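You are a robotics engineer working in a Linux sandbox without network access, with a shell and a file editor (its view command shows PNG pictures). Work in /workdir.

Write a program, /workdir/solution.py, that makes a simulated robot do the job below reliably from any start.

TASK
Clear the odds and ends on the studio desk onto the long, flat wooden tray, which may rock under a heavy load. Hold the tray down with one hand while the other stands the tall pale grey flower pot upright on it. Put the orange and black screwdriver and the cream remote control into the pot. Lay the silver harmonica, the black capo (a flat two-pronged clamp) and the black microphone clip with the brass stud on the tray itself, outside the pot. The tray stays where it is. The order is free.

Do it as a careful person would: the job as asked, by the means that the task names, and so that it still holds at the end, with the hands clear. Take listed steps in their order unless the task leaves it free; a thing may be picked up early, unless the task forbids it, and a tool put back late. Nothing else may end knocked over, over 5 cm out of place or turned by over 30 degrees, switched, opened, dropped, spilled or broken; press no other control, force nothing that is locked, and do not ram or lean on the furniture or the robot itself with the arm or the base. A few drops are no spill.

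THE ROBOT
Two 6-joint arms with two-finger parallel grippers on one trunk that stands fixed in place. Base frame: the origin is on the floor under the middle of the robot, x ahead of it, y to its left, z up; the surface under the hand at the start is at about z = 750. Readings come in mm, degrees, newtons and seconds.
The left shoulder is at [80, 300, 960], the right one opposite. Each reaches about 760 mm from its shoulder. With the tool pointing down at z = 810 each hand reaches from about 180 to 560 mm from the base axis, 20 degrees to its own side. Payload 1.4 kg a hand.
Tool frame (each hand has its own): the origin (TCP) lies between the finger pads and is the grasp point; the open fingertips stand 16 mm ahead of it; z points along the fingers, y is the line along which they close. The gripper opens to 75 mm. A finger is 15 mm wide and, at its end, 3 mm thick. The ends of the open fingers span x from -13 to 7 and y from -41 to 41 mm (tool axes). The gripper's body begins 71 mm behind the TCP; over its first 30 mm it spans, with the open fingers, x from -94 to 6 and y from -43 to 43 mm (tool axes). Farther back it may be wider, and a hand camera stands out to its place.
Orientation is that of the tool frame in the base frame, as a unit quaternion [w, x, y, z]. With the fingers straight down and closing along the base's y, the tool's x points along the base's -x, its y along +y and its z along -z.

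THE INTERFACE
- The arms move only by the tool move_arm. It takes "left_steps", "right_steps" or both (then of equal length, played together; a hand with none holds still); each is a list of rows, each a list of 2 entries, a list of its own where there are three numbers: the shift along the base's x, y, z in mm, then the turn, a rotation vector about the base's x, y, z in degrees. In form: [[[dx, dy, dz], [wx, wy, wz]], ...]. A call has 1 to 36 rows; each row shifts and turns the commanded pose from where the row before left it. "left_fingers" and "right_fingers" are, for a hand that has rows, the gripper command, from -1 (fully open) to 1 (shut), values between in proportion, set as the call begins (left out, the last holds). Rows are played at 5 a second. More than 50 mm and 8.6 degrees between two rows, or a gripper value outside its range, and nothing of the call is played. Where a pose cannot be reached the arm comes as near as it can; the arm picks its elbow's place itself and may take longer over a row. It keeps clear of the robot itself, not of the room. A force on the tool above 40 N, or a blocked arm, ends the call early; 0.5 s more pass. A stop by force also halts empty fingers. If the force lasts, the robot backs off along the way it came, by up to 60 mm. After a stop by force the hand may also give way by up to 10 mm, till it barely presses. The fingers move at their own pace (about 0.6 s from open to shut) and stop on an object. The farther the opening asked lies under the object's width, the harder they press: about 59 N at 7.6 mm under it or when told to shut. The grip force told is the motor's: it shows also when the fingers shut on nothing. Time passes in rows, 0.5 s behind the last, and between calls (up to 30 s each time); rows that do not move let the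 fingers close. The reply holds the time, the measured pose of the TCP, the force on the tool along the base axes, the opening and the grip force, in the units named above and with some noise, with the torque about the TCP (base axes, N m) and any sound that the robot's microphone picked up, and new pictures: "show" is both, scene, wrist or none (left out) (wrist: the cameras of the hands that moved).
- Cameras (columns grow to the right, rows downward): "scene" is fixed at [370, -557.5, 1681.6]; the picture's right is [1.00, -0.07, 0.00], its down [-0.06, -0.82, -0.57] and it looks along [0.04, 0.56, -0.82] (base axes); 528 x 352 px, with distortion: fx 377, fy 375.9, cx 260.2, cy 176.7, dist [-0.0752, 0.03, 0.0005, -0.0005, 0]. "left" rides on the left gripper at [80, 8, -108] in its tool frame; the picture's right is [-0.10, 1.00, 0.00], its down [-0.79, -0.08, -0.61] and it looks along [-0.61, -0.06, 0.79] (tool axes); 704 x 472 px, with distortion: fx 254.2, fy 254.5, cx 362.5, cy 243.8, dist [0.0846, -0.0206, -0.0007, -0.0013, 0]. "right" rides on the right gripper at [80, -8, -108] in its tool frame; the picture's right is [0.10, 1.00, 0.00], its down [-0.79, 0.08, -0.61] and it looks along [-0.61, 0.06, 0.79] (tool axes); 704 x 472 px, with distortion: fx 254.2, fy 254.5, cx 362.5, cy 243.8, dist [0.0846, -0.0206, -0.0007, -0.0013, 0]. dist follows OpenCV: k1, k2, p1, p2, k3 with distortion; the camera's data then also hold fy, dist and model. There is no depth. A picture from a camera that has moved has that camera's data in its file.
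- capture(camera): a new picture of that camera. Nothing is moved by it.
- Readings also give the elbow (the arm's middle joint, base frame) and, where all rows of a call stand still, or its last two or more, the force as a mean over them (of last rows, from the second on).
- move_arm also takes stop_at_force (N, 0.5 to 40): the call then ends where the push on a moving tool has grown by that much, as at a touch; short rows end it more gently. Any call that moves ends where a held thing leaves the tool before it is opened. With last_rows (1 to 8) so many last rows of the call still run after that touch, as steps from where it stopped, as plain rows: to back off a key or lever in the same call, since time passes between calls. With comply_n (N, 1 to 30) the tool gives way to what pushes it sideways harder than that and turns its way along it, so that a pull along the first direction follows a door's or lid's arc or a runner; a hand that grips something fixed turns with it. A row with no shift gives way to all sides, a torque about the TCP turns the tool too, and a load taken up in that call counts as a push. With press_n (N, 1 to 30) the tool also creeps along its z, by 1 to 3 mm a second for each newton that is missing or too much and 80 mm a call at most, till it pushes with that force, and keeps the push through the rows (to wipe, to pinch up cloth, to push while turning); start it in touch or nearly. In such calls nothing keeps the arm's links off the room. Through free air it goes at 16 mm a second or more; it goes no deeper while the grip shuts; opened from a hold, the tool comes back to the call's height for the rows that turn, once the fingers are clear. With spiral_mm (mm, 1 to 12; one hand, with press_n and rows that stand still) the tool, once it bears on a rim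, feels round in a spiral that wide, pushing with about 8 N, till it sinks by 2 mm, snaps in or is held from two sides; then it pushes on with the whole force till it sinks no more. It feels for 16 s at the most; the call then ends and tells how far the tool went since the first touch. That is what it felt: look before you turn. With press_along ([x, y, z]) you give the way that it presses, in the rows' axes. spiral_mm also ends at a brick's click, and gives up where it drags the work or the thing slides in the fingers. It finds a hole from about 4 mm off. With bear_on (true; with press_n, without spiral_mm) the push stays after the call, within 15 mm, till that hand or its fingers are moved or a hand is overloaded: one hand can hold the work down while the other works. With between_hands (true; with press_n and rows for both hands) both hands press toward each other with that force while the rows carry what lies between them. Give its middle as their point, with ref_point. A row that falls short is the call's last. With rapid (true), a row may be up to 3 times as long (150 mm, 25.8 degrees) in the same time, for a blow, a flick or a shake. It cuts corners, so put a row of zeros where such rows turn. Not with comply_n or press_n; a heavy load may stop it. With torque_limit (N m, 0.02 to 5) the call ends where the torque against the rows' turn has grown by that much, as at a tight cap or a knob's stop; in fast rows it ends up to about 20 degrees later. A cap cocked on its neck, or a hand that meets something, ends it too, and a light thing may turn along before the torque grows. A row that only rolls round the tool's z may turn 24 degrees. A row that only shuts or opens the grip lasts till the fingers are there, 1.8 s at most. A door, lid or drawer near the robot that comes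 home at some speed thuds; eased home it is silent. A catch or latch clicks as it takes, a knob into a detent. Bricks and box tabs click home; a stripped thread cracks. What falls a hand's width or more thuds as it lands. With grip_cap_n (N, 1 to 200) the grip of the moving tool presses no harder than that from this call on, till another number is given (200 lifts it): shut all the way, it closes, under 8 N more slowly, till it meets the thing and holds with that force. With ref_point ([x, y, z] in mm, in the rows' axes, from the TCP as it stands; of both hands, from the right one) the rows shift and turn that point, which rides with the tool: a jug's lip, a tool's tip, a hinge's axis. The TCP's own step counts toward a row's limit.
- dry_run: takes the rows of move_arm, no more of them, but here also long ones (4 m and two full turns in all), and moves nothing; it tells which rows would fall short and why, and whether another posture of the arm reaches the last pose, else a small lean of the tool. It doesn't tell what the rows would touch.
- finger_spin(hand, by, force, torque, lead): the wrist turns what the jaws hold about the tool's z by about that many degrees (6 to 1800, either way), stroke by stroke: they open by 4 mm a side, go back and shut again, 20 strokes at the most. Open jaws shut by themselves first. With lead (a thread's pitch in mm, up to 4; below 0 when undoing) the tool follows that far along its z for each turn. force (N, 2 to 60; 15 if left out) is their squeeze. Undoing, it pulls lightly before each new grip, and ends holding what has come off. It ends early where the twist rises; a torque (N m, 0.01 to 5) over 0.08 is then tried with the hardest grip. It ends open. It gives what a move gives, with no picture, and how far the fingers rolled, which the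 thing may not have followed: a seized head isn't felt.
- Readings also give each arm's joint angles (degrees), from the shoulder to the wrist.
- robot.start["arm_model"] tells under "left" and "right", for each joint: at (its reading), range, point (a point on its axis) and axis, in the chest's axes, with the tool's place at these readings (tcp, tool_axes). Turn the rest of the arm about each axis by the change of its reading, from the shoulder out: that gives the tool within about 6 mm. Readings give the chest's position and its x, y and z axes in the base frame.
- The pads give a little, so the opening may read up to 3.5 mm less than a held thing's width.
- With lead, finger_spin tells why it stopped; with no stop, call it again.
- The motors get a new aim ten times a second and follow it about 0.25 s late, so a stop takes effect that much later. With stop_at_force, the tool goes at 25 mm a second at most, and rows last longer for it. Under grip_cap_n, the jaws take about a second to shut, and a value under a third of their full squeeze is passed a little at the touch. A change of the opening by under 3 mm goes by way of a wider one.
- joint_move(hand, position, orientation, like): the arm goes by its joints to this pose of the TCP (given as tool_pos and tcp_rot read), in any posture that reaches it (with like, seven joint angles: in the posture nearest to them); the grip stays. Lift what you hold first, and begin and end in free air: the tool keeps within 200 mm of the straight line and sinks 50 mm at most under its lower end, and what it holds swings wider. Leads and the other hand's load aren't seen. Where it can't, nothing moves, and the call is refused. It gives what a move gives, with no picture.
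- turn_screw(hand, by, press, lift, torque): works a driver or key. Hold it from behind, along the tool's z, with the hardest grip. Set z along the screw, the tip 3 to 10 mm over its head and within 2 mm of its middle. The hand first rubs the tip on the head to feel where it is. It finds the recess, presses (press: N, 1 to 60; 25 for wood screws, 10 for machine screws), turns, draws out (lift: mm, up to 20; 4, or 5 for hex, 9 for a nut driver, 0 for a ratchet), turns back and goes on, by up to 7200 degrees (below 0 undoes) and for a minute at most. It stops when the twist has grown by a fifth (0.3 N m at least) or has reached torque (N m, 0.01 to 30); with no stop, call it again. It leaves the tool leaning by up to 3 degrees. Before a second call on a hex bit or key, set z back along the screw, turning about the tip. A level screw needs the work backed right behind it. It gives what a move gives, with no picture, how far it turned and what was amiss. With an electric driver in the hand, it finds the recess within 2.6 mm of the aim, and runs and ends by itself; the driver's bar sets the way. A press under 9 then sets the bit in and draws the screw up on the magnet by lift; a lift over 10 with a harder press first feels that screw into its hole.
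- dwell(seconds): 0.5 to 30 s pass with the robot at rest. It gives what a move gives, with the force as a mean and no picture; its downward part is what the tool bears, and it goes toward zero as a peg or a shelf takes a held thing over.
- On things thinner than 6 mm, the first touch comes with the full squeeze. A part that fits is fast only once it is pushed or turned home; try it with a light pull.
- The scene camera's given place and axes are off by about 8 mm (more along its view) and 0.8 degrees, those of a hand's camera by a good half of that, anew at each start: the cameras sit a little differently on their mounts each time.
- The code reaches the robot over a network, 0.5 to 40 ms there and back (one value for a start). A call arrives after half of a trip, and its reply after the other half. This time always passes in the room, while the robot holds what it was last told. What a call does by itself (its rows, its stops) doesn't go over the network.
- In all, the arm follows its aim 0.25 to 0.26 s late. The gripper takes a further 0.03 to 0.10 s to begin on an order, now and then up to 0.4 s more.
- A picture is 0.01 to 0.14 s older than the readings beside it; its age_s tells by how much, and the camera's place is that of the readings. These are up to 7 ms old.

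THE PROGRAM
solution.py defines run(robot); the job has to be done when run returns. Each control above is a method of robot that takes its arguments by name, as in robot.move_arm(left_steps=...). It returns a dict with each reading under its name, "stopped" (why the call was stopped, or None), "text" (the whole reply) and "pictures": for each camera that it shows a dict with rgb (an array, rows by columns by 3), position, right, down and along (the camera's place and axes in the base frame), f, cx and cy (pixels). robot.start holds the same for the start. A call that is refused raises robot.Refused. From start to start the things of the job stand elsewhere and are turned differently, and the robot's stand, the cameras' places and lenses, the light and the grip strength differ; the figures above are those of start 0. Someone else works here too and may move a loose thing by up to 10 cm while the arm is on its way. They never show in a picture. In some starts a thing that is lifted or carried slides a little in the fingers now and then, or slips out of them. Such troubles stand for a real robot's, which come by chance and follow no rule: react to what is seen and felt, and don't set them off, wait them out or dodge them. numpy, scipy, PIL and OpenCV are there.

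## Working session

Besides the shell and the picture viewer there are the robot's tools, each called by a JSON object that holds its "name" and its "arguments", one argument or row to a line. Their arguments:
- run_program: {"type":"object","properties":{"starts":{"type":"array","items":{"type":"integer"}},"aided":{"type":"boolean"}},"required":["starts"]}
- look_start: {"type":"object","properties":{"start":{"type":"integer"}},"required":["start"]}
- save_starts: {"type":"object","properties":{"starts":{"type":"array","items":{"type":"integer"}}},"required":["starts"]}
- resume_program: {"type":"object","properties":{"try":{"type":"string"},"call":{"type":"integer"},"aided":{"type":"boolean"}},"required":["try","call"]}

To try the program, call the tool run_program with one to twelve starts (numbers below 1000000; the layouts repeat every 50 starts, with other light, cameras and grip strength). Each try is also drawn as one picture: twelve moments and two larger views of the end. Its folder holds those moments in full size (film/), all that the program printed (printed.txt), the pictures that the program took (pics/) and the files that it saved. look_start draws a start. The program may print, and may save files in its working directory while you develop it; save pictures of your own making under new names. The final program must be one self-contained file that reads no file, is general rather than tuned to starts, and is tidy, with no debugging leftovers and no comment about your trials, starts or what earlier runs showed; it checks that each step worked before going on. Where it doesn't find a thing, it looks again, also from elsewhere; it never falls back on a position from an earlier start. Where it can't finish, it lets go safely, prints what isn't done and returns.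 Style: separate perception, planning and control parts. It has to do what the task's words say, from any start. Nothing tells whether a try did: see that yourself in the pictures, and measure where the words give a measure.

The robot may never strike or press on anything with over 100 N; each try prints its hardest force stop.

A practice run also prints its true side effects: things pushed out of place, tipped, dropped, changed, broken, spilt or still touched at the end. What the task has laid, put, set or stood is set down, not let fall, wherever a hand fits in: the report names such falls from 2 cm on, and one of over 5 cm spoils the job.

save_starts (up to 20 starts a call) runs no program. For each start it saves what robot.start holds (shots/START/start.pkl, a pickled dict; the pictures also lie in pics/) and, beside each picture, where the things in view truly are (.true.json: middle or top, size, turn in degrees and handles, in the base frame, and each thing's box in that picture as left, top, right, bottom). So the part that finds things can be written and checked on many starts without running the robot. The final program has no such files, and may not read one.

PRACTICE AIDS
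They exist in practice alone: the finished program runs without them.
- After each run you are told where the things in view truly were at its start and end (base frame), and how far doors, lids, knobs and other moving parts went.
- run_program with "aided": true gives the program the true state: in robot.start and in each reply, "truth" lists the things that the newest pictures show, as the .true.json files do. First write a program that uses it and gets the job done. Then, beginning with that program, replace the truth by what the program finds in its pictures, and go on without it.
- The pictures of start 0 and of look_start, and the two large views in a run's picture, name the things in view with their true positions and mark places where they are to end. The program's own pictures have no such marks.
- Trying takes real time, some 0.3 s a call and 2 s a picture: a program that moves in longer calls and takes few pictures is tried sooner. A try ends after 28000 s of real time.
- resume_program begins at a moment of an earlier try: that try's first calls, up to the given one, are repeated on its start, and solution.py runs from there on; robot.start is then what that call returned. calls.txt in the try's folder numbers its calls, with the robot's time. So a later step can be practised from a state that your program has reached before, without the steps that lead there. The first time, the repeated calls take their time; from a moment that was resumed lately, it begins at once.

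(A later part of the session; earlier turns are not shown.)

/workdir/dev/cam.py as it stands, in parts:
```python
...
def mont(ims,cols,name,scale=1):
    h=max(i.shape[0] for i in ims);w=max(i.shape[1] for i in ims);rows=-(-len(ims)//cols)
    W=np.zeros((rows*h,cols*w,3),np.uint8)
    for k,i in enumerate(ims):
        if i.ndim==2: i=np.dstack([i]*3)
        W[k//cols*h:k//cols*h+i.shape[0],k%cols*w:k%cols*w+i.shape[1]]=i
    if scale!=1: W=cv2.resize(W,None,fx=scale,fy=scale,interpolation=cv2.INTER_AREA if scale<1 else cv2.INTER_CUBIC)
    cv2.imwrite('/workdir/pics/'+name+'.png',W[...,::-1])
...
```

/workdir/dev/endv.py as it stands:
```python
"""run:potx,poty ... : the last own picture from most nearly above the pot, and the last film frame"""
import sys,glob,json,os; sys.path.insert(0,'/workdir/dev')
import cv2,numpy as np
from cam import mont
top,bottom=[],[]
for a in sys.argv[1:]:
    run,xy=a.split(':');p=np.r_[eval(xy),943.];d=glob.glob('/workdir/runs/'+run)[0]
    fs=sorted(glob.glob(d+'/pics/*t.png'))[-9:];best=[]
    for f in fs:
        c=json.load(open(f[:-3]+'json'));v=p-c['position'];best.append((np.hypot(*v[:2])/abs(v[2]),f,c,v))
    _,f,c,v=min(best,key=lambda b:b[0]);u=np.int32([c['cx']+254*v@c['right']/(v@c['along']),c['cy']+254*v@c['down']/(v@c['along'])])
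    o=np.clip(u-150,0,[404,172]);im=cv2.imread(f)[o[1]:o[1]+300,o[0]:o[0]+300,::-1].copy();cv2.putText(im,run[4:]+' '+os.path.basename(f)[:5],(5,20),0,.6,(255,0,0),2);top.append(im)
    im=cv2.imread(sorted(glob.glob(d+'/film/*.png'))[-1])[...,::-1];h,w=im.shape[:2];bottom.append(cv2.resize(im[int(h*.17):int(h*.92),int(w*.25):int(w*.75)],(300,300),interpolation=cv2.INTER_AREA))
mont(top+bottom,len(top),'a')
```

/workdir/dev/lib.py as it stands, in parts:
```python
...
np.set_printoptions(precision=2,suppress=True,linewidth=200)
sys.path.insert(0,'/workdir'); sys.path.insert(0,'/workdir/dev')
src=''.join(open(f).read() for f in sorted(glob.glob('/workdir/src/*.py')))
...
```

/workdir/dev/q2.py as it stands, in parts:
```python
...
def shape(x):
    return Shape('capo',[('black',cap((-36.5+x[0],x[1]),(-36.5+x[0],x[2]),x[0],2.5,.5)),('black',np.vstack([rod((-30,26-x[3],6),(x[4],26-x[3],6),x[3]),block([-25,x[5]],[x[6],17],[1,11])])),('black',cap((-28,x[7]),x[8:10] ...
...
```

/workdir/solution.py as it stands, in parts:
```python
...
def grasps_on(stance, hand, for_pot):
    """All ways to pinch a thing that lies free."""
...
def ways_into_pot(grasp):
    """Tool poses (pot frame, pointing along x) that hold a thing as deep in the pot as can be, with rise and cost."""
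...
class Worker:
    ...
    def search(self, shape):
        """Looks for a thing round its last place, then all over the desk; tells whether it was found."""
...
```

{"name": "run_program", "arguments": {
  "starts": [531,634,735,882]
}}

```text
start 531: the program ran to its end; ended at 377 s after 146 calls; force stops 0; side effects: none; picture: runs/044_start531/film.png
truly, at the start (base frame, mm): capo middle [574.0, 2.0, 756.0], turned -90.0 degrees; keyboard tray middle [450.0, 40.0, 757.0], turned -90.0 degrees; flower pot middle [620.0, -120.0, 843.0], turned -90.0 degrees; cross screwdriver middle [580.0, 150.0, 765.0], turned -90.0 degrees; remote control middle [378.0, -300.0, 755.0], turned -11.0 degrees; harmonica middle [385.0, 319.0, 760.0], turned -90.0 degrees; microphone clip middle [446.0, 306.0, 765.0], turned -95.0 degrees; play key middle [471.0, -301.0, 779.0], slid to -0.0 (shut 0.0, open 3.0); stop key middle [471.0, -273.0, 779.0], slid to -0.0 (shut 0.0, open 3.0); record key middle [471.0, -329.0, 779.0], slid to -0.0 (shut 0.0, open 3.0); fifth c mini keyboard key middle [431.0, 370.0, 767.0], turned to -0.0 degrees (shut 0.0, open 3.0); fourth b mini keyboard key middle [429.0, 388.0, 767.0], turned to -0.0 degrees (shut 0.0, open 3.0); fourth a sharp mini keyboard key middle [448.0, 397.0, 773.0], turned to -0.0 degrees (shut 0.0, open 3.0); fourth a mini keyboard key middle [426.0, 407.0, 767.0], turned to -0.0 degrees (shut 0.0, open 3.0); arm key middle [522.0, -301.0, 779.0], slid to -0.0 (shut 0.0, open 3.0); solo key middle [522.0, -273.0, 779.0], slid to -0.0 (shut 0.0, open 3.0)
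truly, at the end (base frame, mm): capo middle [449.0, -120.0, 764.0], turned -105.0 degrees; keyboard tray middle [450.0, 40.0, 757.0], turned -90.0 degrees; flower pot middle [463.0, 1.0, 851.0], turned -81.0 degrees; cross screwdriver middle [489.0, -1.0, 864.0], turned -172.0 degrees; harmonica middle [460.0, 220.0, 768.0], turned 0.0 degrees; microphone clip middle [449.0, 140.0, 773.0], turned -111.0 degrees; stop key middle [471.0, -273.0, 779.0], slid to -0.0 (shut 0.0, open 3.0); play key middle [471.0, -301.0, 779.0], slid to -0.0 (shut 0.0, open 3.0); record key middle [471.0, -329.0, 779.0], slid to -0.0 (shut 0.0, open 3.0); fifth c mini keyboard key middle [431.0, 370.0, 767.0], turned to -0.0 degrees (shut 0.0, open 3.0); fourth b mini keyboard key middle [429.0, 388.0, 767.0], turned to -0.0 degrees (shut 0.0, open 3.0); fourth a mini keyboard key middle [426.0, 407.0, 767.0], turned to -0.0 degrees (shut 0.0, open 3.0); fourth a sharp mini keyboard key middle [448.0, 397.0, 773.0], turned to -0.0 degrees (shut 0.0, open 3.0); boom microphone middle [410.0, -472.0, 1113.0], turned to -0.0 degrees (shut -15.0, open 30.0); fourth g mini keyboard key middle [426.0, 425.0, 767.0], turned to -0.0 degrees (shut 0.0, open 3.0); fourth g sharp mini keyboard key middle [449.0, 415.0, 773.0], turned to -0.0 degrees (shut 0.0, open 3.0)
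truly, parts that move: play key slides from 0 (shut) to 3 (open) mm: -0 at the start, -0 to -0 on the way, -0 at the end; stop key slides from 0 (shut) to 3 (open) mm: -0 at the start, -0 to -0 on the way, -0 at the end; record key slides from 0 (shut) to 3 (open) mm: -0 at the start, -0 to -0 on the way, -0 at the end; fifth c mini keyboard key turns from 0 (shut) to 3 (open) degrees: -0 at the start, -0 to -0 on the way, -0 at the end; fourth b mini keyboard key turns from 0 (shut) to 3 (open) degrees: -0 at the start, -0 to -0 on the way, -0 at the end; fourth a sharp mini keyboard key turns from 0 (shut) to 3 (open) degrees: -0 at the start, -0 to -0 on the way, -0 at the end; fourth a mini keyboard key turns from 0 (shut) to 3 (open) degrees: -0 at the start, -0 to -0 on the way, -0 at the end; arm key slides from 0 (shut) to 3 (open) mm: -0 at the start, -0 to -0 on the way, -0 at the end
Everything is on the tray.

start 634: the program ran to its end; ended at 367 s after 146 calls; force stops 0; side effects: none; picture: runs/044_start634/film.png
truly, at the start (base frame, mm): capo middle [524.0, -48.0, 756.0], turned -90.0 degrees; keyboard tray middle [400.0, -10.0, 757.0], turned -90.0 degrees; flower pot middle [570.0, -170.0, 843.0], turned -90.0 degrees; cross screwdriver middle [533.0, 127.0, 765.0], turned 93.0 degrees; remote control middle [331.0, -305.0, 755.0], turned -168.0 degrees; harmonica middle [354.0, 251.0, 760.0], turned 10.0 degrees; microphone clip middle [450.0, 252.0, 765.0], turned -90.0 degrees; stop key middle [421.0, -323.0, 779.0], slid to -0.0 (shut 0.0, open 3.0); play key middle [421.0, -351.0, 779.0], slid to -0.0 (shut 0.0, open 3.0); fifth c mini keyboard key middle [381.0, 320.0, 767.0], turned to -0.0 degrees (shut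 0.0, open 3.0); fourth a sharp mini keyboard key middle [398.0, 347.0, 773.0], turned to -0.0 degrees (shut 0.0, open 3.0); fourth b mini keyboard key middle [379.0, 338.0, 767.0], turned to -0.0 degrees (shut 0.0, open 3.0); fourth g sharp mini keyboard key middle [399.0, 365.0, 773.0], turned to -0.0 degrees (shut 0.0, open 3.0); fourth a mini keyboard key middle [376.0, 357.0, 767.0], turned to -0.0 degrees (shut 0.0, open 3.0); solo key middle [472.0, -323.0, 779.0], slid to -0.0 (shut 0.0, open 3.0); record key middle [421.0, -379.0, 779.0], slid to -0.0 (shut 0.0, open 3.0)
truly, at the end (base frame, mm): capo middle [399.0, 23.0, 764.0], turned -70.0 degrees; keyboard tray middle [400.0, -10.0, 757.0], turned -90.0 degrees; flower pot middle [414.0, -103.0, 851.0], turned -86.0 degrees; cross screwdriver middle [413.0, -104.0, 862.0], turned 173.0 degrees; harmonica middle [411.0, 99.0, 768.0], turned 10.0 degrees; microphone clip middle [396.0, 171.0, 773.0], turned -90.0 degrees; fifth c mini keyboard key middle [381.0, 320.0, 767.0], turned to -0.0 degrees (shut 0.0, open 3.0); fourth b mini keyboard key middle [379.0, 338.0, 767.0], turned to -0.0 degrees (shut 0.0, open 3.0); fourth a mini keyboard key middle [376.0, 357.0, 767.0], turned to -0.0 degrees (shut 0.0, open 3.0); fourth a sharp mini keyboard key middle [398.0, 347.0, 773.0], turned to -0.0 degrees (shut 0.0, open 3.0); fourth g mini keyboard key middle [376.0, 375.0, 767.0], turned to -0.0 degrees (shut 0.0, open 3.0); stop key middle [421.0, -323.0, 779.0], slid to -0.0 (shut 0.0, open 3.0); fourth g sharp mini keyboard key middle [399.0, 365.0, 773.0], turned to -0.0 degrees (shut 0.0, open 3.0); play key middle [421.0, -351.0, 779.0], slid to -0.0 (shut 0.0, open 3.0); fourth f sharp mini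 keyboard key middle [400.0, 383.0, 773.0], turned to -0.0 degrees (shut 0.0, open 3.0); fourth f mini keyboard key middle [381.0, 394.0, 767.0], turned to -0.0 degrees (shut 0.0, open 3.0)
truly, parts that move: stop key slides from 0 (shut) to 3 (open) mm: -0 at the start, -0 to -0 on the way, -0 at the end; play key slides from 0 (shut) to 3 (open) mm: -0 at the start, -0 to -0 on the way, -0 at the end; fifth c mini keyboard key turns from 0 (shut) to 3 (open) degrees: -0 at the start, -0 to -0 on the way, -0 at the end; fourth a sharp mini keyboard key turns from 0 (shut) to 3 (open) degrees: -0 at the start, -0 to -0 on the way, -0 at the end; fourth b mini keyboard key turns from 0 (shut) to 3 (open) degrees: -0 at the start, -0 to -0 on the way, -0 at the end; fourth g sharp mini keyboard key turns from 0 (shut) to 3 (open) degrees: -0 at the start, -0 to -0 on the way, -0 at the end; fourth a mini keyboard key turns from 0 (shut) to 3 (open) degrees: -0 at the start, -0 to -0 on the way, -0 at the end; solo key slides from 0 (shut) to 3 (open) mm: -0 at the start, -0 to -0 on the way, -0 at the end
Everything is on the tray.

start 735: the program ran to its end; ended at 382 s after 148 calls; force stops 0; side effects: none; picture: runs/044_start735/film.png
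truly, at the start (base frame, mm): capo middle [524.0, -48.0, 756.0], turned -90.0 degrees; keyboard tray middle [400.0, -10.0, 757.0], turned -90.0 degrees; flower pot middle [570.0, -170.0, 843.0], turned -90.0 degrees; cross screwdriver middle [527.0, 132.0, 765.0], turned -84.0 degrees; remote control middle [339.0, -375.0, 755.0], turned 163.0 degrees; harmonica middle [335.0, 269.0, 760.0], turned -90.0 degrees; microphone clip middle [450.0, 252.0, 765.0], turned -90.0 degrees; stop key middle [421.0, -323.0, 779.0], slid to -0.0 (shut 0.0, open 3.0); play key middle [421.0, -351.0, 779.0], slid to -0.0 (shut 0.0, open 3.0); fifth c mini keyboard key middle [381.0, 320.0, 767.0], turned to -0.0 degrees (shut 0.0, open 3.0); fourth a sharp mini keyboard key middle [398.0, 347.0, 773.0], turned to -0.0 degrees (shut 0.0, open 3.0); fourth b mini keyboard key middle [379.0, 338.0, 767.0], turned to -0.0 degrees (shut 0.0, open 3.0); solo key middle [472.0, -323.0, 779.0], slid to -0.0 (shut 0.0, open 3.0); fourth g sharp mini keyboard key middle [399.0, 365.0, 773.0], turned to -0.0 degrees (shut 0.0, open 3.0); record key middle [421.0, -379.0, 779.0], slid to -0.0 (shut 0.0, open 3.0); fourth a mini keyboard key middle [376.0, 357.0, 767.0], turned to -0.0 degrees (shut 0.0, open 3.0)
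truly, at the end (base frame, mm): capo middle [403.0, -168.0, 764.0], turned -88.0 degrees; keyboard tray middle [400.0, -10.0, 757.0], turned -90.0 degrees; flower pot middle [419.0, -37.0, 851.0], turned -89.0 degrees; cross screwdriver middle [419.0, -36.0, 863.0], turned 176.0 degrees; harmonica middle [412.0, 168.0, 768.0], turned -1.0 degrees; microphone clip middle [399.0, 101.0, 773.0], turned -91.0 degrees; fifth c mini keyboard key middle [381.0, 320.0, 767.0], turned to -0.0 degrees (shut 0.0, open 3.0); fourth b mini keyboard key middle [379.0, 338.0, 767.0], turned to -0.0 degrees (shut 0.0, open 3.0); fourth a mini keyboard key middle [376.0, 357.0, 767.0], turned to -0.0 degrees (shut 0.0, open 3.0); stop key middle [421.0, -323.0, 779.0], slid to -0.0 (shut 0.0, open 3.0); fourth a sharp mini keyboard key middle [398.0, 347.0, 773.0], turned to -0.0 degrees (shut 0.0, open 3.0); fourth g mini keyboard key middle [376.0, 375.0, 767.0], turned to -0.0 degrees (shut 0.0, open 3.0); play key middle [421.0, -351.0, 779.0], slid to -0.0 (shut 0.0, open 3.0); fourth g sharp mini keyboard key middle [399.0, 365.0, 773.0], turned to -0.0 degrees (shut 0.0, open 3.0); fourth f sharp mini keyboard key middle [400.0, 383.0, 773.0], turned to -0.0 degrees (shut 0.0, open 3.0); fourth f mini keyboard key middle [381.0, 394.0, 767.0], turned to -0.0 degrees (shut 0.0, open 3.0)
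truly, parts that move: stop key slides from 0 (shut) to 3 (open) mm: -0 at the start, -0 to -0 on the way, -0 at the end; play key slides from 0 (shut) to 3 (open) mm: -0 at the start, -0 to -0 on the way, -0 at the end; fifth c mini keyboard key turns from 0 (shut) to 3 (open) degrees: -0 at the start, -0 to -0 on the way, -0 at the end; fourth a sharp mini keyboard key turns from 0 (shut) to 3 (open) degrees: -0 at the start, -0 to -0 on the way, -0 at the end; fourth b mini keyboard key turns from 0 (shut) to 3 (open) degrees: -0 at the start, -0 to -0 on the way, -0 at the end; solo key slides from 0 (shut) to 3 (open) mm: -0 at the start, -0 to -0 on the way, -0 at the end; fourth g sharp mini keyboard key turns from 0 (shut) to 3 (open) degrees: -0 at the start, -0 to -0 on the way, -0 at the end; record key slides from 0 (shut) to 3 (open) mm: -0 at the start, -0 to -0 on the way, -0 at the end
Everything is on the tray.

start 882: the program ran to its end; ended at 360 s after 147 calls; force stops 0; side effects: none; picture: runs/044_start882/film.png
truly, at the start (base frame, mm): capo middle [574.0, -98.0, 756.0], turned -90.0 degrees; keyboard tray middle [450.0, -60.0, 757.0], turned -90.0 degrees; flower pot middle [620.0, -220.0, 843.0], turned -90.0 degrees; cross screwdriver middle [580.0, 50.0, 765.0], turned -90.0 degrees; remote control middle [376.0, -356.0, 755.0], turned -169.0 degrees; harmonica middle [401.0, 206.0, 760.0], turned -13.0 degrees; microphone clip middle [563.0, 212.0, 765.0], turned 62.0 degrees; fourth a mini keyboard key middle [426.0, 307.0, 767.0], turned to -0.0 degrees (shut 0.0, open 3.0); fourth b mini keyboard key middle [429.0, 288.0, 767.0], turned to -0.0 degrees (shut 0.0, open 3.0); fourth a sharp mini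 keyboard key middle [448.0, 297.0, 773.0], turned to -0.0 degrees (shut 0.0, open 3.0); fourth g mini keyboard key middle [426.0, 325.0, 767.0], turned to -0.0 degrees (shut 0.0, open 3.0); fourth g sharp mini keyboard key middle [449.0, 315.0, 773.0], turned to -0.0 degrees (shut 0.0, open 3.0); fifth c mini keyboard key middle [431.0, 270.0, 767.0], turned to -0.0 degrees (shut 0.0, open 3.0); fourth f sharp mini keyboard key middle [450.0, 333.0, 773.0], turned to -0.0 degrees (shut 0.0, open 3.0); fourth f mini keyboard key middle [431.0, 344.0, 767.0], turned to -0.0 degrees (shut 0.0, open 3.0); fourth e mini keyboard key middle [431.0, 359.0, 767.0], turned to -0.0 degrees (shut 0.0, open 3.0)
truly, at the end (base frame, mm): capo middle [451.0, -219.0, 764.0], turned -90.0 degrees; keyboard tray middle [451.0, -60.0, 757.0], turned -90.0 degrees; flower pot middle [464.0, -102.0, 851.0], turned -80.0 degrees; cross screwdriver middle [463.0, -113.0, 863.0], turned 175.0 degrees; harmonica middle [461.0, 60.0, 768.0], turned 2.0 degrees; microphone clip middle [445.0, 121.0, 773.0], turned 92.0 degrees; fourth a mini keyboard key middle [426.0, 307.0, 767.0], turned to -0.0 degrees (shut 0.0, open 3.0); fourth b mini keyboard key middle [429.0, 288.0, 767.0], turned to -0.0 degrees (shut 0.0, open 3.0); fifth c mini keyboard key middle [431.0, 270.0, 767.0], turned to -0.0 degrees (shut 0.0, open 3.0); fourth g mini keyboard key middle [426.0, 325.0, 767.0], turned to -0.0 degrees (shut 0.0, open 3.0); fourth a sharp mini keyboard key middle [448.0, 297.0, 773.0], turned to -0.0 degrees (shut 0.0, open 3.0); fourth f mini keyboard key middle [431.0, 344.0, 767.0], turned to -0.0 degrees (shut 0.0, open 3.0); fourth g sharp mini keyboard key middle [449.0, 315.0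, 773.0], turned to -0.0 degrees (shut 0.0, open 3.0); fourth e mini keyboard key middle [431.0, 359.0, 767.0], turned to -0.0 degrees (shut 0.0, open 3.0); fourth f sharp mini keyboard key middle [450.0, 333.0, 773.0], turned to -0.0 degrees (shut 0.0, open 3.0); fourth d mini keyboard key middle [428.0, 379.0, 767.0], turned to -0.0 degrees (shut 0.0, open 3.0)
truly, parts that move: fourth a mini keyboard key turns from 0 (shut) to 3 (open) degrees: -0 at the start, -0 to -0 on the way, -0 at the end; fourth b mini keyboard key turns from 0 (shut) to 3 (open) degrees: -0 at the start, -0 to -0 on the way, -0 at the end; fourth a sharp mini keyboard key turns from 0 (shut) to 3 (open) degrees: -0 at the start, -0 to -0 on the way, -0 at the end; fourth g mini keyboard key turns from 0 (shut) to 3 (open) degrees: -0 at the start, -0 to -0 on the way, -0 at the end; fourth g sharp mini keyboard key turns from 0 (shut) to 3 (open) degrees: -0 at the start, -0 to -0 on the way, -0 at the end; fifth c mini keyboard key turns from 0 (shut) to 3 (open) degrees: -0 at the start, -0 to -0 on the way, -0 at the end; fourth f sharp mini keyboard key turns from 0 (shut) to 3 (open) degrees: -0 at the start, -0 to -0 on the way, -0 at the end; fourth f mini keyboard key turns from 0 (shut) to 3 (open) degrees: -0 at the start, -0 to -0 on the way, -0 at the end
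Everything is on the tray.
```

```bash
cd /workdir && python dev/endv.py 044_start531:463,1 044_start634:414,-103 044_start735:419,-37 044_start882:464,-102; for r in 042_start47 042_start48 042_start49 042_start194 043_start276 043_start328 043_start430 044_start531 044_start634 044_start735 044_start882; do echo "== $r $(md5sum < runs/$r/solution.py)"; cat runs/$r/printed.txt; done; md5sum solution.py; grep -nE "DBG|note\(|peek\(|truth|open\(|pickle" solution.py
```

```text
== 042_start47 bf011a415a7def32bad405bf7b039578  -
Everything is on the tray.
== 042_start48 bf011a415a7def32bad405bf7b039578  -
Trouble: a move was stopped in row 8 (right hand): the held thing left the tool.
Everything is on the tray.
== 042_start49 bf011a415a7def32bad405bf7b039578  -
Everything is on the tray.
== 042_start194 bf011a415a7def32bad405bf7b039578  -
Everything is on the tray.
== 043_start276 bf011a415a7def32bad405bf7b039578  -
Everything is on the tray.
== 043_start328 bf011a415a7def32bad405bf7b039578  -
Trouble: a move was stopped in row 2 (left hand): the held thing left the tool.
Everything is on the tray.
== 043_start430 bf011a415a7def32bad405bf7b039578  -
Everything is on the tray.
== 044_start531 bf011a415a7def32bad405bf7b039578  -
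Everything is on the tray.
== 044_start634 bf011a415a7def32bad405bf7b039578  -
Everything is on the tray.
== 044_start735 bf011a415a7def32bad405bf7b039578  -
Everything is on the tray.
== 044_start882 bf011a415a7def32bad405bf7b039578  -
Everything is on the tray.
bf011a415a7def32bad405bf7b039578  solution.py
```

View /workdir/pics/a.png

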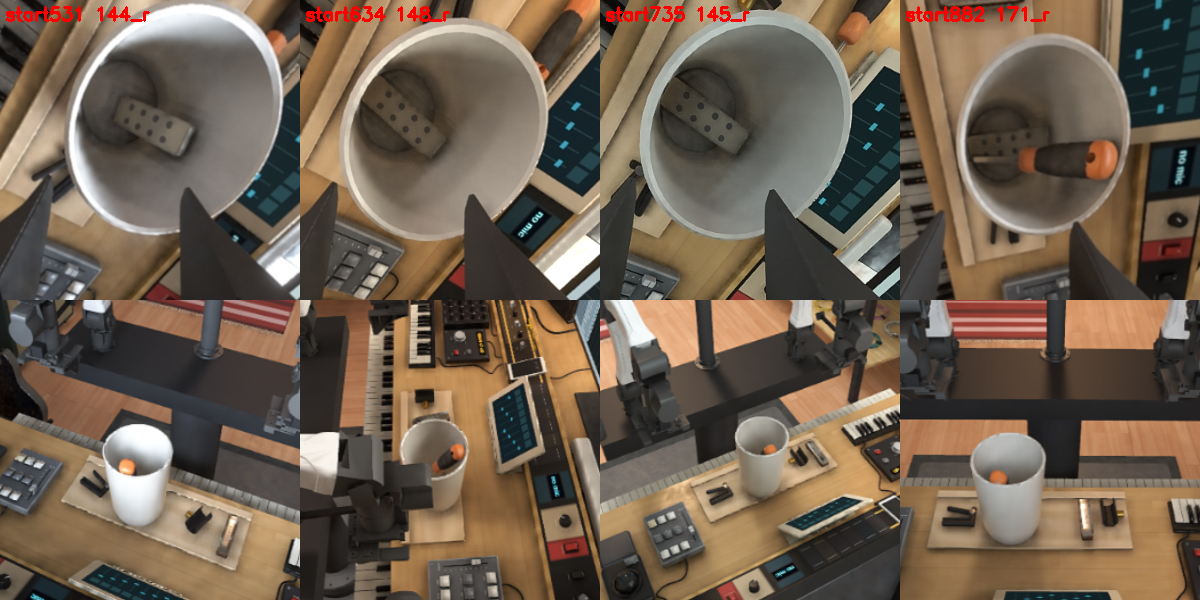

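```bash
cd /workdir && cat > /tmp/hold.py <<'E'
import glob,sys,re,os; sys.path.insert(0,'/workdir/dev')
import cv2
from cam import mont
ims=[]
for d in sorted(glob.glob('runs/04[234]_*')):
    for f in sorted(glob.glob(d+'/film/*.png')):
        t=int(re.search(r'_(\d+)s.png',f).group(1))
        if 186<=t<=215:
            im=cv2.imread(f)[...,::-1];h,w=im.shape[:2]
            im=cv2.resize(im[int(h*.17):int(h*.92),int(w*.25):int(w*.75)],(300,300),interpolation=cv2.INTER_AREA).copy()
            cv2.putText(im,d[9:]+' %ds'%t,(5,20),0,.6,(255,255,0),2);ims.append(im)
print(len(ims)); ims=ims[:12]
mont(ims,4,'b')
E
python /tmp/hold.py; grep -niE "start [0-9]|starts|trial|earlier run|layout|practice|debug|TODO" solution.py; sed -n 1,30p solution.py; grep -n "bear_on" -B22 -A14 solution.py | cut -c1-130
```

```text
7
900:        trial, straying = resting_pose(shape, tray, *x), (x - guess)[[0, 1, 3]]
901:        return sum(patch.agreement(trial) for patch in patches) - pull * straying @ straying
1346:    def roads(self, starts, ends, load):
1352:        (p, R, _, _), (q, S, _, _) = self.arm.chain.forward(starts), self.arm.chain.forward(ends)
1353:        lengths = np.maximum(np.linalg.norm(p[:, None] - q, axis=2), 3 * abs(starts[:, None] - ends).max(2))
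"""Clear the studio desk onto the wooden tray.

The file has five parts: the shapes of the robot and the things, calibration,
perception, planning and control.  Lengths are in mm and angles in degrees.
"""
import itertools
from dataclasses import dataclass, field, replace
from functools import cache

import cv2
import numpy as np
from scipy import ndimage
from scipy.optimize import least_squares
from scipy.sparse import coo_matrix
from scipy.sparse.csgraph import connected_components, dijkstra
from scipy.spatial import ConvexHull
from scipy.spatial.transform import Rotation

# =============================================================================
# Geometry
# =============================================================================

HANDS = ("left", "right")
OTHER = {"left": "right", "right": "left"}
SIDE = {"left": 1, "right": -1}
UP = np.array([0.0, 0.0, 1.0])
TOOL_DOWN = np.diag([-1.0, 1.0, -1.0])
DESK_Z = 750.0
FULL_OPENING = 75.0

1790-        self.play({hand: self.rows(hand, waypoints, step, weight)}, **options)
1791-
1792-    def settle(self, hand, pose, within, **options):
1793-        """Moves to a pose, and tries again if the hand is left short of it."""
1794-        for _ in range(3):
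1795-            if self.pose(hand).gap(pose)[0] > within:
1796-                self.move(hand, [pose], 8, **options)
1797-
1798-    def lower(self, hand, pose):
1799-        """Lowers the hand through a pose until it lags behind its aim: it, or its load, then rests on something."""
1800-        self.move(hand, [pose], 1 if self.weight[hand] else 3, weight=0)
1801-        for depth in range(0, 21, 4):
1802-            if self.pose(hand).p[2] > pose.p[2] - depth + (3 if depth else 5):
1803-                return
1804-            self.play({hand: [[[0, 0, -2], [0, 0, 0]]] * 2})
1805-        raise Trouble(f"the {hand} hand met nothing where it should have come to rest")
1806-
1807-    def set_opening(self, hand, opening):
1808-        if abs(self.opening(hand) - opening) > 1.5:
1809-            self.play({hand: [self.STILL] * 5}, **{hand + "_fingers": 1 - 2 * opening / FULL_OPENING})
1810-
1811-    def bear_down(self, hand, force):
1812:        self.play({hand: [self.STILL] * 3}, "wrist", press_n=force, press_along=[0, 0, -1], bear_on=True)
1813-
1814-
1815-# Places and angles (yaw, lean about x, lean about y) from which the left hand looks the desk over.
1816-SURVEY = [((370, 290, 975), (0, 0, 0)), ((440, 300, 985), (-50, -10, -10)), ((530, 270, 990), (0, 0, -25)),
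1817-          ((520, 130, 990), (-25, -10, -25)), ((470, 140, 990), (45, 0, -15)), ((390, 130, 985), (0, 0, -8))]
1818-# Places to look at for a missing thing: from its last place, and from the tray's middle.
1819-NEAR_TOUR = [(0, 0), (0, 90), (0, -90)]
1820-DESK_TOUR = [(-20, 300), (120, 250), (120, 50), (-20, 100), (-20, -130), (130, -170), (-20, -330)]
1821-POT_WEIGHT, HOLD_FORCE = 6.5, 6.0   # N
1822-LAST_LOOK = 40.0                    # how far short of a grasp the last picture is taken
1823-TOUCH_HEIGHT = 3.5                  # fingertips that rest on a surface are reckoned this high over it
1824-LOAD_SAG = 12.0                     # how much lower a small load may hang once it has slid in the fingers
1825-ROUNDS, TRIES = 2, 4
1826-
```

View /workdir/pics/b.png

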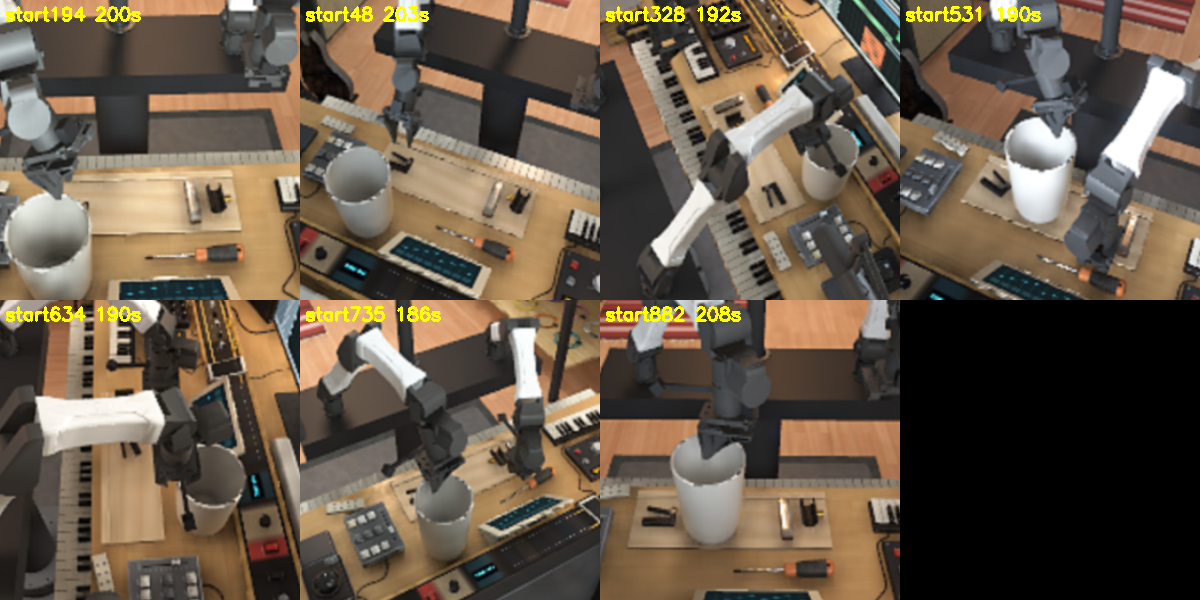

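```bash
cd /workdir && n=$(grep -n "bear_down(" solution.py | tail -1 | cut -d: -f1); sed -n "$((n-45)),$((n+75))p" solution.py; sed -n 76,96p runs/044_start882/calls.txt
```

```text
        self.give_up_load()
        self.arms.set_opening(grasp.hand, grasp.release_opening)
        self.arms.move(grasp.hand, [delivery.clear], 10)

    def set_down(self, delivery):
        hand = self.load.grasp.hand
        self.arms.move(hand, [delivery.release.shifted(15 * UP)], 6)
        self.arms.lower(hand, delivery.release)
        self.let_go(delivery)

    def hold_tray(self, hand, carrier_pose):
        """Sets the fingertips on the tray and keeps pressing until that hand is moved again."""
        pose = self.planner.tray_hold(hand, carrier_pose, self.pot_place)
        self.arms.set_opening(hand, HOLD_OPENING)
        self.travel(hand, pose.shifted(HOVER * UP))
        self.arms.move(hand, [pose.shifted(12 * UP)], 8)
        self.arms.lower(hand, pose)
        if self.arms.pose(hand).p[2] > pose.p[2] + 8:
            self.scene.lost |= self.laid_down()
            raise Trouble("something lies where the tray is to be held")
        self.arms.bear_down(hand, HOLD_FORCE)
        if self.scene.follow([self.arms.view(hand)]):
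            raise Trouble("something was moved as the hand reached for the tray")

    # ---- the steps of the job

    def lay_on_tray(self, shape):
        grasp, delivery = self.approach(shape)
        self.grip(shape, grasp)
        self.carry(delivery)
        self.set_down(delivery)
        self.confirm_on_tray(shape, [self.arms.view(grasp.hand)])

    def stand_pot_on_tray(self):
        self.pot_place = self.planner.pot_place(self.scene.poses)
        for shape in self.laid_down():
            if gap_to_pot(shape, self.scene.poses[shape], self.pot_place) <= POT_GAP:
                self.finished.discard(shape)
                self.lay_on_tray(shape)
        grasp, delivery = self.approach(POT)
        helper = OTHER[grasp.hand]
        self.hold_tray(helper, delivery.release)
        self.grip(POT, grasp)
        self.carry(delivery)
        if not self.arms.bearing_down(helper):
            self.arms.bear_down(helper, HOLD_FORCE)
        self.set_down(delivery)
        self.confirm_on_tray(POT, self.look_at(self.pot_place[:2]) + self.glance())

    def put_in_pot(self, shape):
        if shape in self.scene.in_pot and self.confirm_in_pot(shape):
            return
        self.pot_place = np.r_[self.scene.poses[POT].p[:2], DESK_Z + TRAY_BED]
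        grasp, delivery = self.approach(shape)
        self.grip(shape, grasp)
        self.carry(delivery)
        if delivery.interim:
            self.set_down(delivery)
            return
        self.scene.follow([self.arms.view(OTHER[grasp.hand])])
        if np.linalg.norm(self.scene.poses[POT].p - self.pot_place) > 15:
            raise Trouble("the flower pot has been moved")
        self.arms.move(grasp.hand, [delivery.release.shifted(min(50, delivery.rise) * UP)], 12)
        self.arms.settle(grasp.hand, delivery.release, 6, stop_at_force=7)
        self.let_go(delivery)
        if not self.confirm_in_pot(shape):
            raise Trouble(f"the {shape.name} is not to be seen in the pot")

    def clear_away(self, shape):
        self.locate(POT)
        self.scene.follow(self.glance())
        if self.laid_down() & self.scene.lost:
            self.review()
        if shape in FOR_TRAY:
            self.lay_on_tray(shape)
        elif shape is POT:
            self.stand_pot_on_tray()
        elif POT in self.finished:
            self.put_in_pot(shape)

    def review(self):
        """Looks whether all that was put on the tray is still there."""
        views = []
        for shape in (POT, *FOR_TRAY):
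            if shape in self.finished:
                pose = self.scene.poses[shape]
                self.scene.prepare(views)
                views = [view for view in views if shows_well(view, shape, pose)] or self.look_at(pose.p[:2])
                self.confirm_on_tray(shape, views or self.glance())

    # ---- when something goes wrong

    def attempt(self, step, *arguments):
        """Runs a step and tells whether it went through."""
        try:
            step(*arguments)
        except self.mishaps as trouble:
            print(f"Trouble: {trouble}.")
            return False
        return True

    def unload(self):
        """Puts what a hand holds back where it came from, or notes where it has fallen."""
        grasp = self.load.grasp
        if self.arms.holding(grasp.hand):
            back, here = Delivery(grasp.pose(self.load.origin), LIFT, 0), self.arms.pose(grasp.hand)
            self.arms.settle(grasp.hand, here.shifted(max(back.above.p[2] - here.p[2], 0) * UP), 10)
            self.travel(grasp.hand, back.above, 12)
            self.set_down(back)
        else:
            self.give_up_load()
            self.arms.move(grasp.hand, [self.arms.pose(grasp.hand).shifted(40 * UP)], 10)

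    def unload_here(self):
        """Lowers what a hand holds until it touches something, and lets go."""
        arms, grasp = self.arms, self.load.grasp
        start = arms.pose(grasp.hand)
        lowest = start.apply(grasp.load)[:, 2].min()
        arms.move(grasp.hand, [start.shifted((DESK_Z - lowest) * UP)], 4, stop_at_force=10)
        self.let_go(Delivery(arms.pose(grasp.hand), HOVER, 0))

76 181.3 s move_arm
77 185.9 s move_arm
78 187.1 s move_arm
79 191.4 s move_arm
80 192.3 s move_arm
81 193.3 s move_arm
82 195.0 s move_arm
83 196.9 s move_arm
84 199.3 s move_arm
85 200.5 s move_arm
86 204.5 s move_arm
87 206.4 s move_arm
88 208.2 s move_arm
89 211.0 s move_arm
90 212.1 s move_arm
91 213.2 s move_arm
92 214.4 s move_arm
93 216.2 s move_arm
94 217.3 s move_arm
95 219.6 s move_arm
96 225.1 s move_arm
```

```bash
cd /workdir && grep -nE "def .*pot|POT_[A-Z_]+ *(,|=)" solution.py | cut -c1-160 | head -30; n=$(grep -nE "def (pot_deliver|deliveries_into|into_pot|pot_release)" solution.py | head -1 | cut -d: -f1); [ -n "$n" ] && sed -n "$n,$((n+45))p" solution.py; grep -hiE "fall|drop|release" runs/041_*/printed.txt | head -12
```

```text
312:POT_HEIGHT, POT_WALL, POT_FLOOR = 185.0, 6.0, 9.0
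313:POT_LEVELS, POT_RADII = [0, 25, 100, POT_HEIGHT], [52, 62, 67, 73]
314:POT = Shape("flower pot", [("pale", np.vstack([ring(r, z, 20) for r, z in zip(POT_RADII, POT_LEVELS)]))],
318:POT_CROWN = Shape("crown", [("orange", np.vstack([ring(75, POT_HEIGHT, 12), ring(90, POT_HEIGHT + 55, 12)]))])
922:def pot_paleness(views, feet):
933:def pot_contrast(views, feet, R):
937:    radii = np.interp(levels, POT_LEVELS, POT_RADII)
938:    rim = np.array([ring(POT_RADII[-1] + off, POT_HEIGHT, 24) for off in (2.5, -2.5, -2.5 - POT_WALL, 2.5 - POT_WALL)])
954:def fit_pot(feet, views, strides=6):
984:def pot_contents(view, pose):
1188:    def shows_in_pot(self, shape, view):
1222:POT_LANE = 14.0     # how far from the tray's middle line the pot stands, to miss the raised strip
1223:POT_SWING = 12.0    # how far the hanging pot's foot is nearer to the robot than reckoned
1224:POT_GAP = 8.0       # how far the pot must keep from the things on the tray
1285:        wall = abs(radius - np.interp(z, POT_LEVELS, POT_RADII) + POT_WALL / 2) - POT_WALL / 2
1286:        return np.where(z > POT_HEIGHT, np.hypot(np.maximum(wall, 0), z - POT_HEIGHT), wall)
1475:def grasps_on(stance, hand, for_pot):
1497:def ways_into_pot(grasp):
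1516:def gap_to_pot(shape, pose, pot_place):
1560:    def transfer(self, shape, poses, pot_place, surcharge=lambda grasp: 0, leeway=0):
1573:    def best_transfer(self, shape, pot_place, failed_grasps):
1587:    def relaying(self, shape, pot_place):
1613:    def deliveries(self, shape, grasp, poses, pot_place):
1634:    def places_on_tray(self, shape, now, others, pot_place):
1656:    def pot_place(self, poses):
1664:            place = tray.apply([-np.sign(tray.R[1, 0]) * to_the_right, POT_LANE, TRAY_BED]) + (POT_SWING, 0, 0)
1677:    def tray_hold(self, hand, carrier_pose, pot_place):
1821:POT_WEIGHT, HOLD_FORCE = 6.5, 6.0   # N
1957:    def confirm_in_pot(self, shape):
2067:    def stand_pot_on_tray(self):
```

```bash
cd /workdir && sed -n 1497,1515p solution.py; sed -n 1613,1633p solution.py; grep -nE "^(REMOTE|SCREWDRIVER|DRIVER)" -A3 solution.py | cut -c1-140
```

```text
def ways_into_pot(grasp):
    """Tool poses (pot frame, pointing along x) that hold a thing as deep in the pot as can be, with rise and cost."""
    load, ways = grasp.load, []
    points, radii = hand_balls(grasp.hand, grasp.release_opening, load)
    far_end = max(load, key=np.linalg.norm)
    for lean, ahead in lattice(range(30, 96, 5), range(-50, 41, 10)):
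        R = tool_pose((0, 0, 0), 180 * (far_end[0] < 0), lean_y=-lean).R
        end = min(load @ R.T, key=lambda point: point[2])
        gaps = np.arange(POT_HEIGHT - POT_FLOOR + 36, 0, -4)
        places = np.c_[0 * gaps + ahead, 0 * gaps, POT_FLOOR + gaps - end[2]]
        slack = np.minimum.accumulate((distance_to(POT, Pose(), places[:, None] + points @ R.T) - radii).min(1))
        off_middle = abs(ahead + end[0]) / 25
        costs = np.where(slack > 0, (gaps / 18) ** 2 + 3 * np.exp(-abs(slack) / 4) + off_middle ** 2, np.inf)
        best = costs.argmin()
        if gaps[best] < 140:
            ways.append((Pose(places[best], R), gaps[0] - gaps[best], costs[best]))
    return sorted(ways, key=lambda way: way[2])[:8]


    def deliveries(self, shape, grasp, poses, pot_place):
        """The best few ways to set down a thing that is held so."""
        room = self.room(grasp.hand, poses, without=shape)
        if shape in FOR_POT:
            options = [Delivery(flat_pose(*pot_place, heading) @ pose, rise, cost + (heading / 150) ** 2)
                       for pose, rise, cost in self.ways_into_pot(grasp) for heading in range(-120, 121, 15)]
        elif shape is POT:
            # The pot may swivel a little between the pads; that should take it along the tray, not across it.
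            releases = {yaw: grasp.pose(flat_pose(*pot_place, yaw)) for yaw in range(-60, 61, 10)}
            options = [Delivery(pose, 35, (yaw / 35) ** 2 + 2 * (pose.R[:, 1] @ self.scene.tray.R[:, 0]) ** 2)
                       for yaw, pose in releases.items()]
        else:
            options = [Delivery(grasp.pose(pose), LIFT - TRAY_BED, cost)
                       for cost, pose in self.places_on_tray(shape, poses[shape], room.poses, pot_place)]
        for first in range(0, len(options), 150):
            batch = options[first:first + 150]
            costs = room.judge([[option.release, option.clear] for option in batch], grasp.release_opening)
            if costs.min() < np.inf:
                return cheapest(batch, costs, 5)
        return []

320:SCREWDRIVER = Shape("screwdriver",
321-                    [("silver", rod((0, 0, 15), (50, 0, 14.5), 3)),
322-                     ("silver", rod((50, 0, 14.5), (100, 0, 14), 3)),
323-                     ("orange", np.vstack([rod((-103, 0, 16), (-98, 0, 16), 8, 15),
--
332:REMOTE = Shape("remote control", [("cream", block([-55, 0, 55], [-17, 17], [1, 10]))],
333-               [Grip((x, 0, 5.5), 90, 33.5, (54, 48, 43), (4, 5.5)) for x in (-40, 40, 0)])
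334:REMOTE.rolled = [Shape(REMOTE.name, [("cream", block([-55, 0, 55], [-5, 5], [1, 34]))],
335-                       [Grip((x, 0, 22), 90, 9.5, (36, 26), (2, 10)) for x in (-40, 40, 0)])]
336-
337-# The harmonica may also come to lie on its narrow side.
```

```bash
cd /workdir && sed -n 1475,1495p solution.py; cat > /tmp/g.py <<'E'
import sys; sys.path.insert(0,'/workdir'); sys.dont_write_bytecode=True
import solution as s, numpy as np
for sh in (s.REMOTE,s.SCREWDRIVER):
    gs=list(s.grasps_on(sh,'right',True)); out=[]
    for g in gs[::max(1,len(gs)//40)]:
        w=s.ways_into_pot(g)
        if w: out.append((s.POT_HEIGHT-s.POT_FLOOR+36)-w[0][1])
    print(sh.name,len(gs),np.percentile(out,[0,25,50,100]))
E
timeout 500 python /tmp/g.py; md5sum solution.py
```

```text
def grasps_on(stance, hand, for_pot):
    """All ways to pinch a thing that lies free."""
    grasps = []
    for grip in stance.grips:
        rolls, pitches = range(-grip.most_roll, grip.most_roll + 1, 5), (-55, -50, -45, *range(-40, 31, 10))
        for opening, flip, roll, pitch in lattice(grip.openings, (-90, 90), rolls, pitches):
            frame = turn(grip.across * UP) @ turn([0, grip.lean + roll, 0]) @ turn(flip * UP)
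            R, retreat = frame @ turn([0, pitch, 0]) @ TOOL_DOWN, frame[:, 2]
            tips = (fingertips(opening) - [0, 0, 10]) @ R.T
            reach = -(tips @ retreat).min()
            bite = min(grip.bite[1], reach + (grip.at[2] + tips[:, 2].min()) / retreat[2])
            pose = Pose(grip.at + (reach - bite) * retreat - 10 * R[:, 2], R)
            if bite >= grip.bite[0] and distance_to(stance, Pose(), pose.apply(finger_edges(opening))).min() > 1:
                load = pose.local(stance.points)
                cost = (grip.cost + (grip.openings[0] - opening) / 5 + (roll / 12) ** 2 + (pitch / 35) ** 2
                        + (grip.bite[1] - bite) / 4 + (hanging_cost(load) if for_pot else 0))
                grasps.append(Grasp(hand, grip, opening, bite, pose, retreat, load, cost))
                if abs(pitch) >= 30 and stance is not POT:
                    grasps.append(replace(grasps[-1], retreat=retreat + pitch / 70 * frame[:, 0], cost=cost + 0.2))
    return grasps

remote control 306 [ 32.  76.  84. 136.]
screwdriver 2414 [  4.  20.  60. 128.]
bf011a415a7def32bad405bf7b039578  solution.py
```

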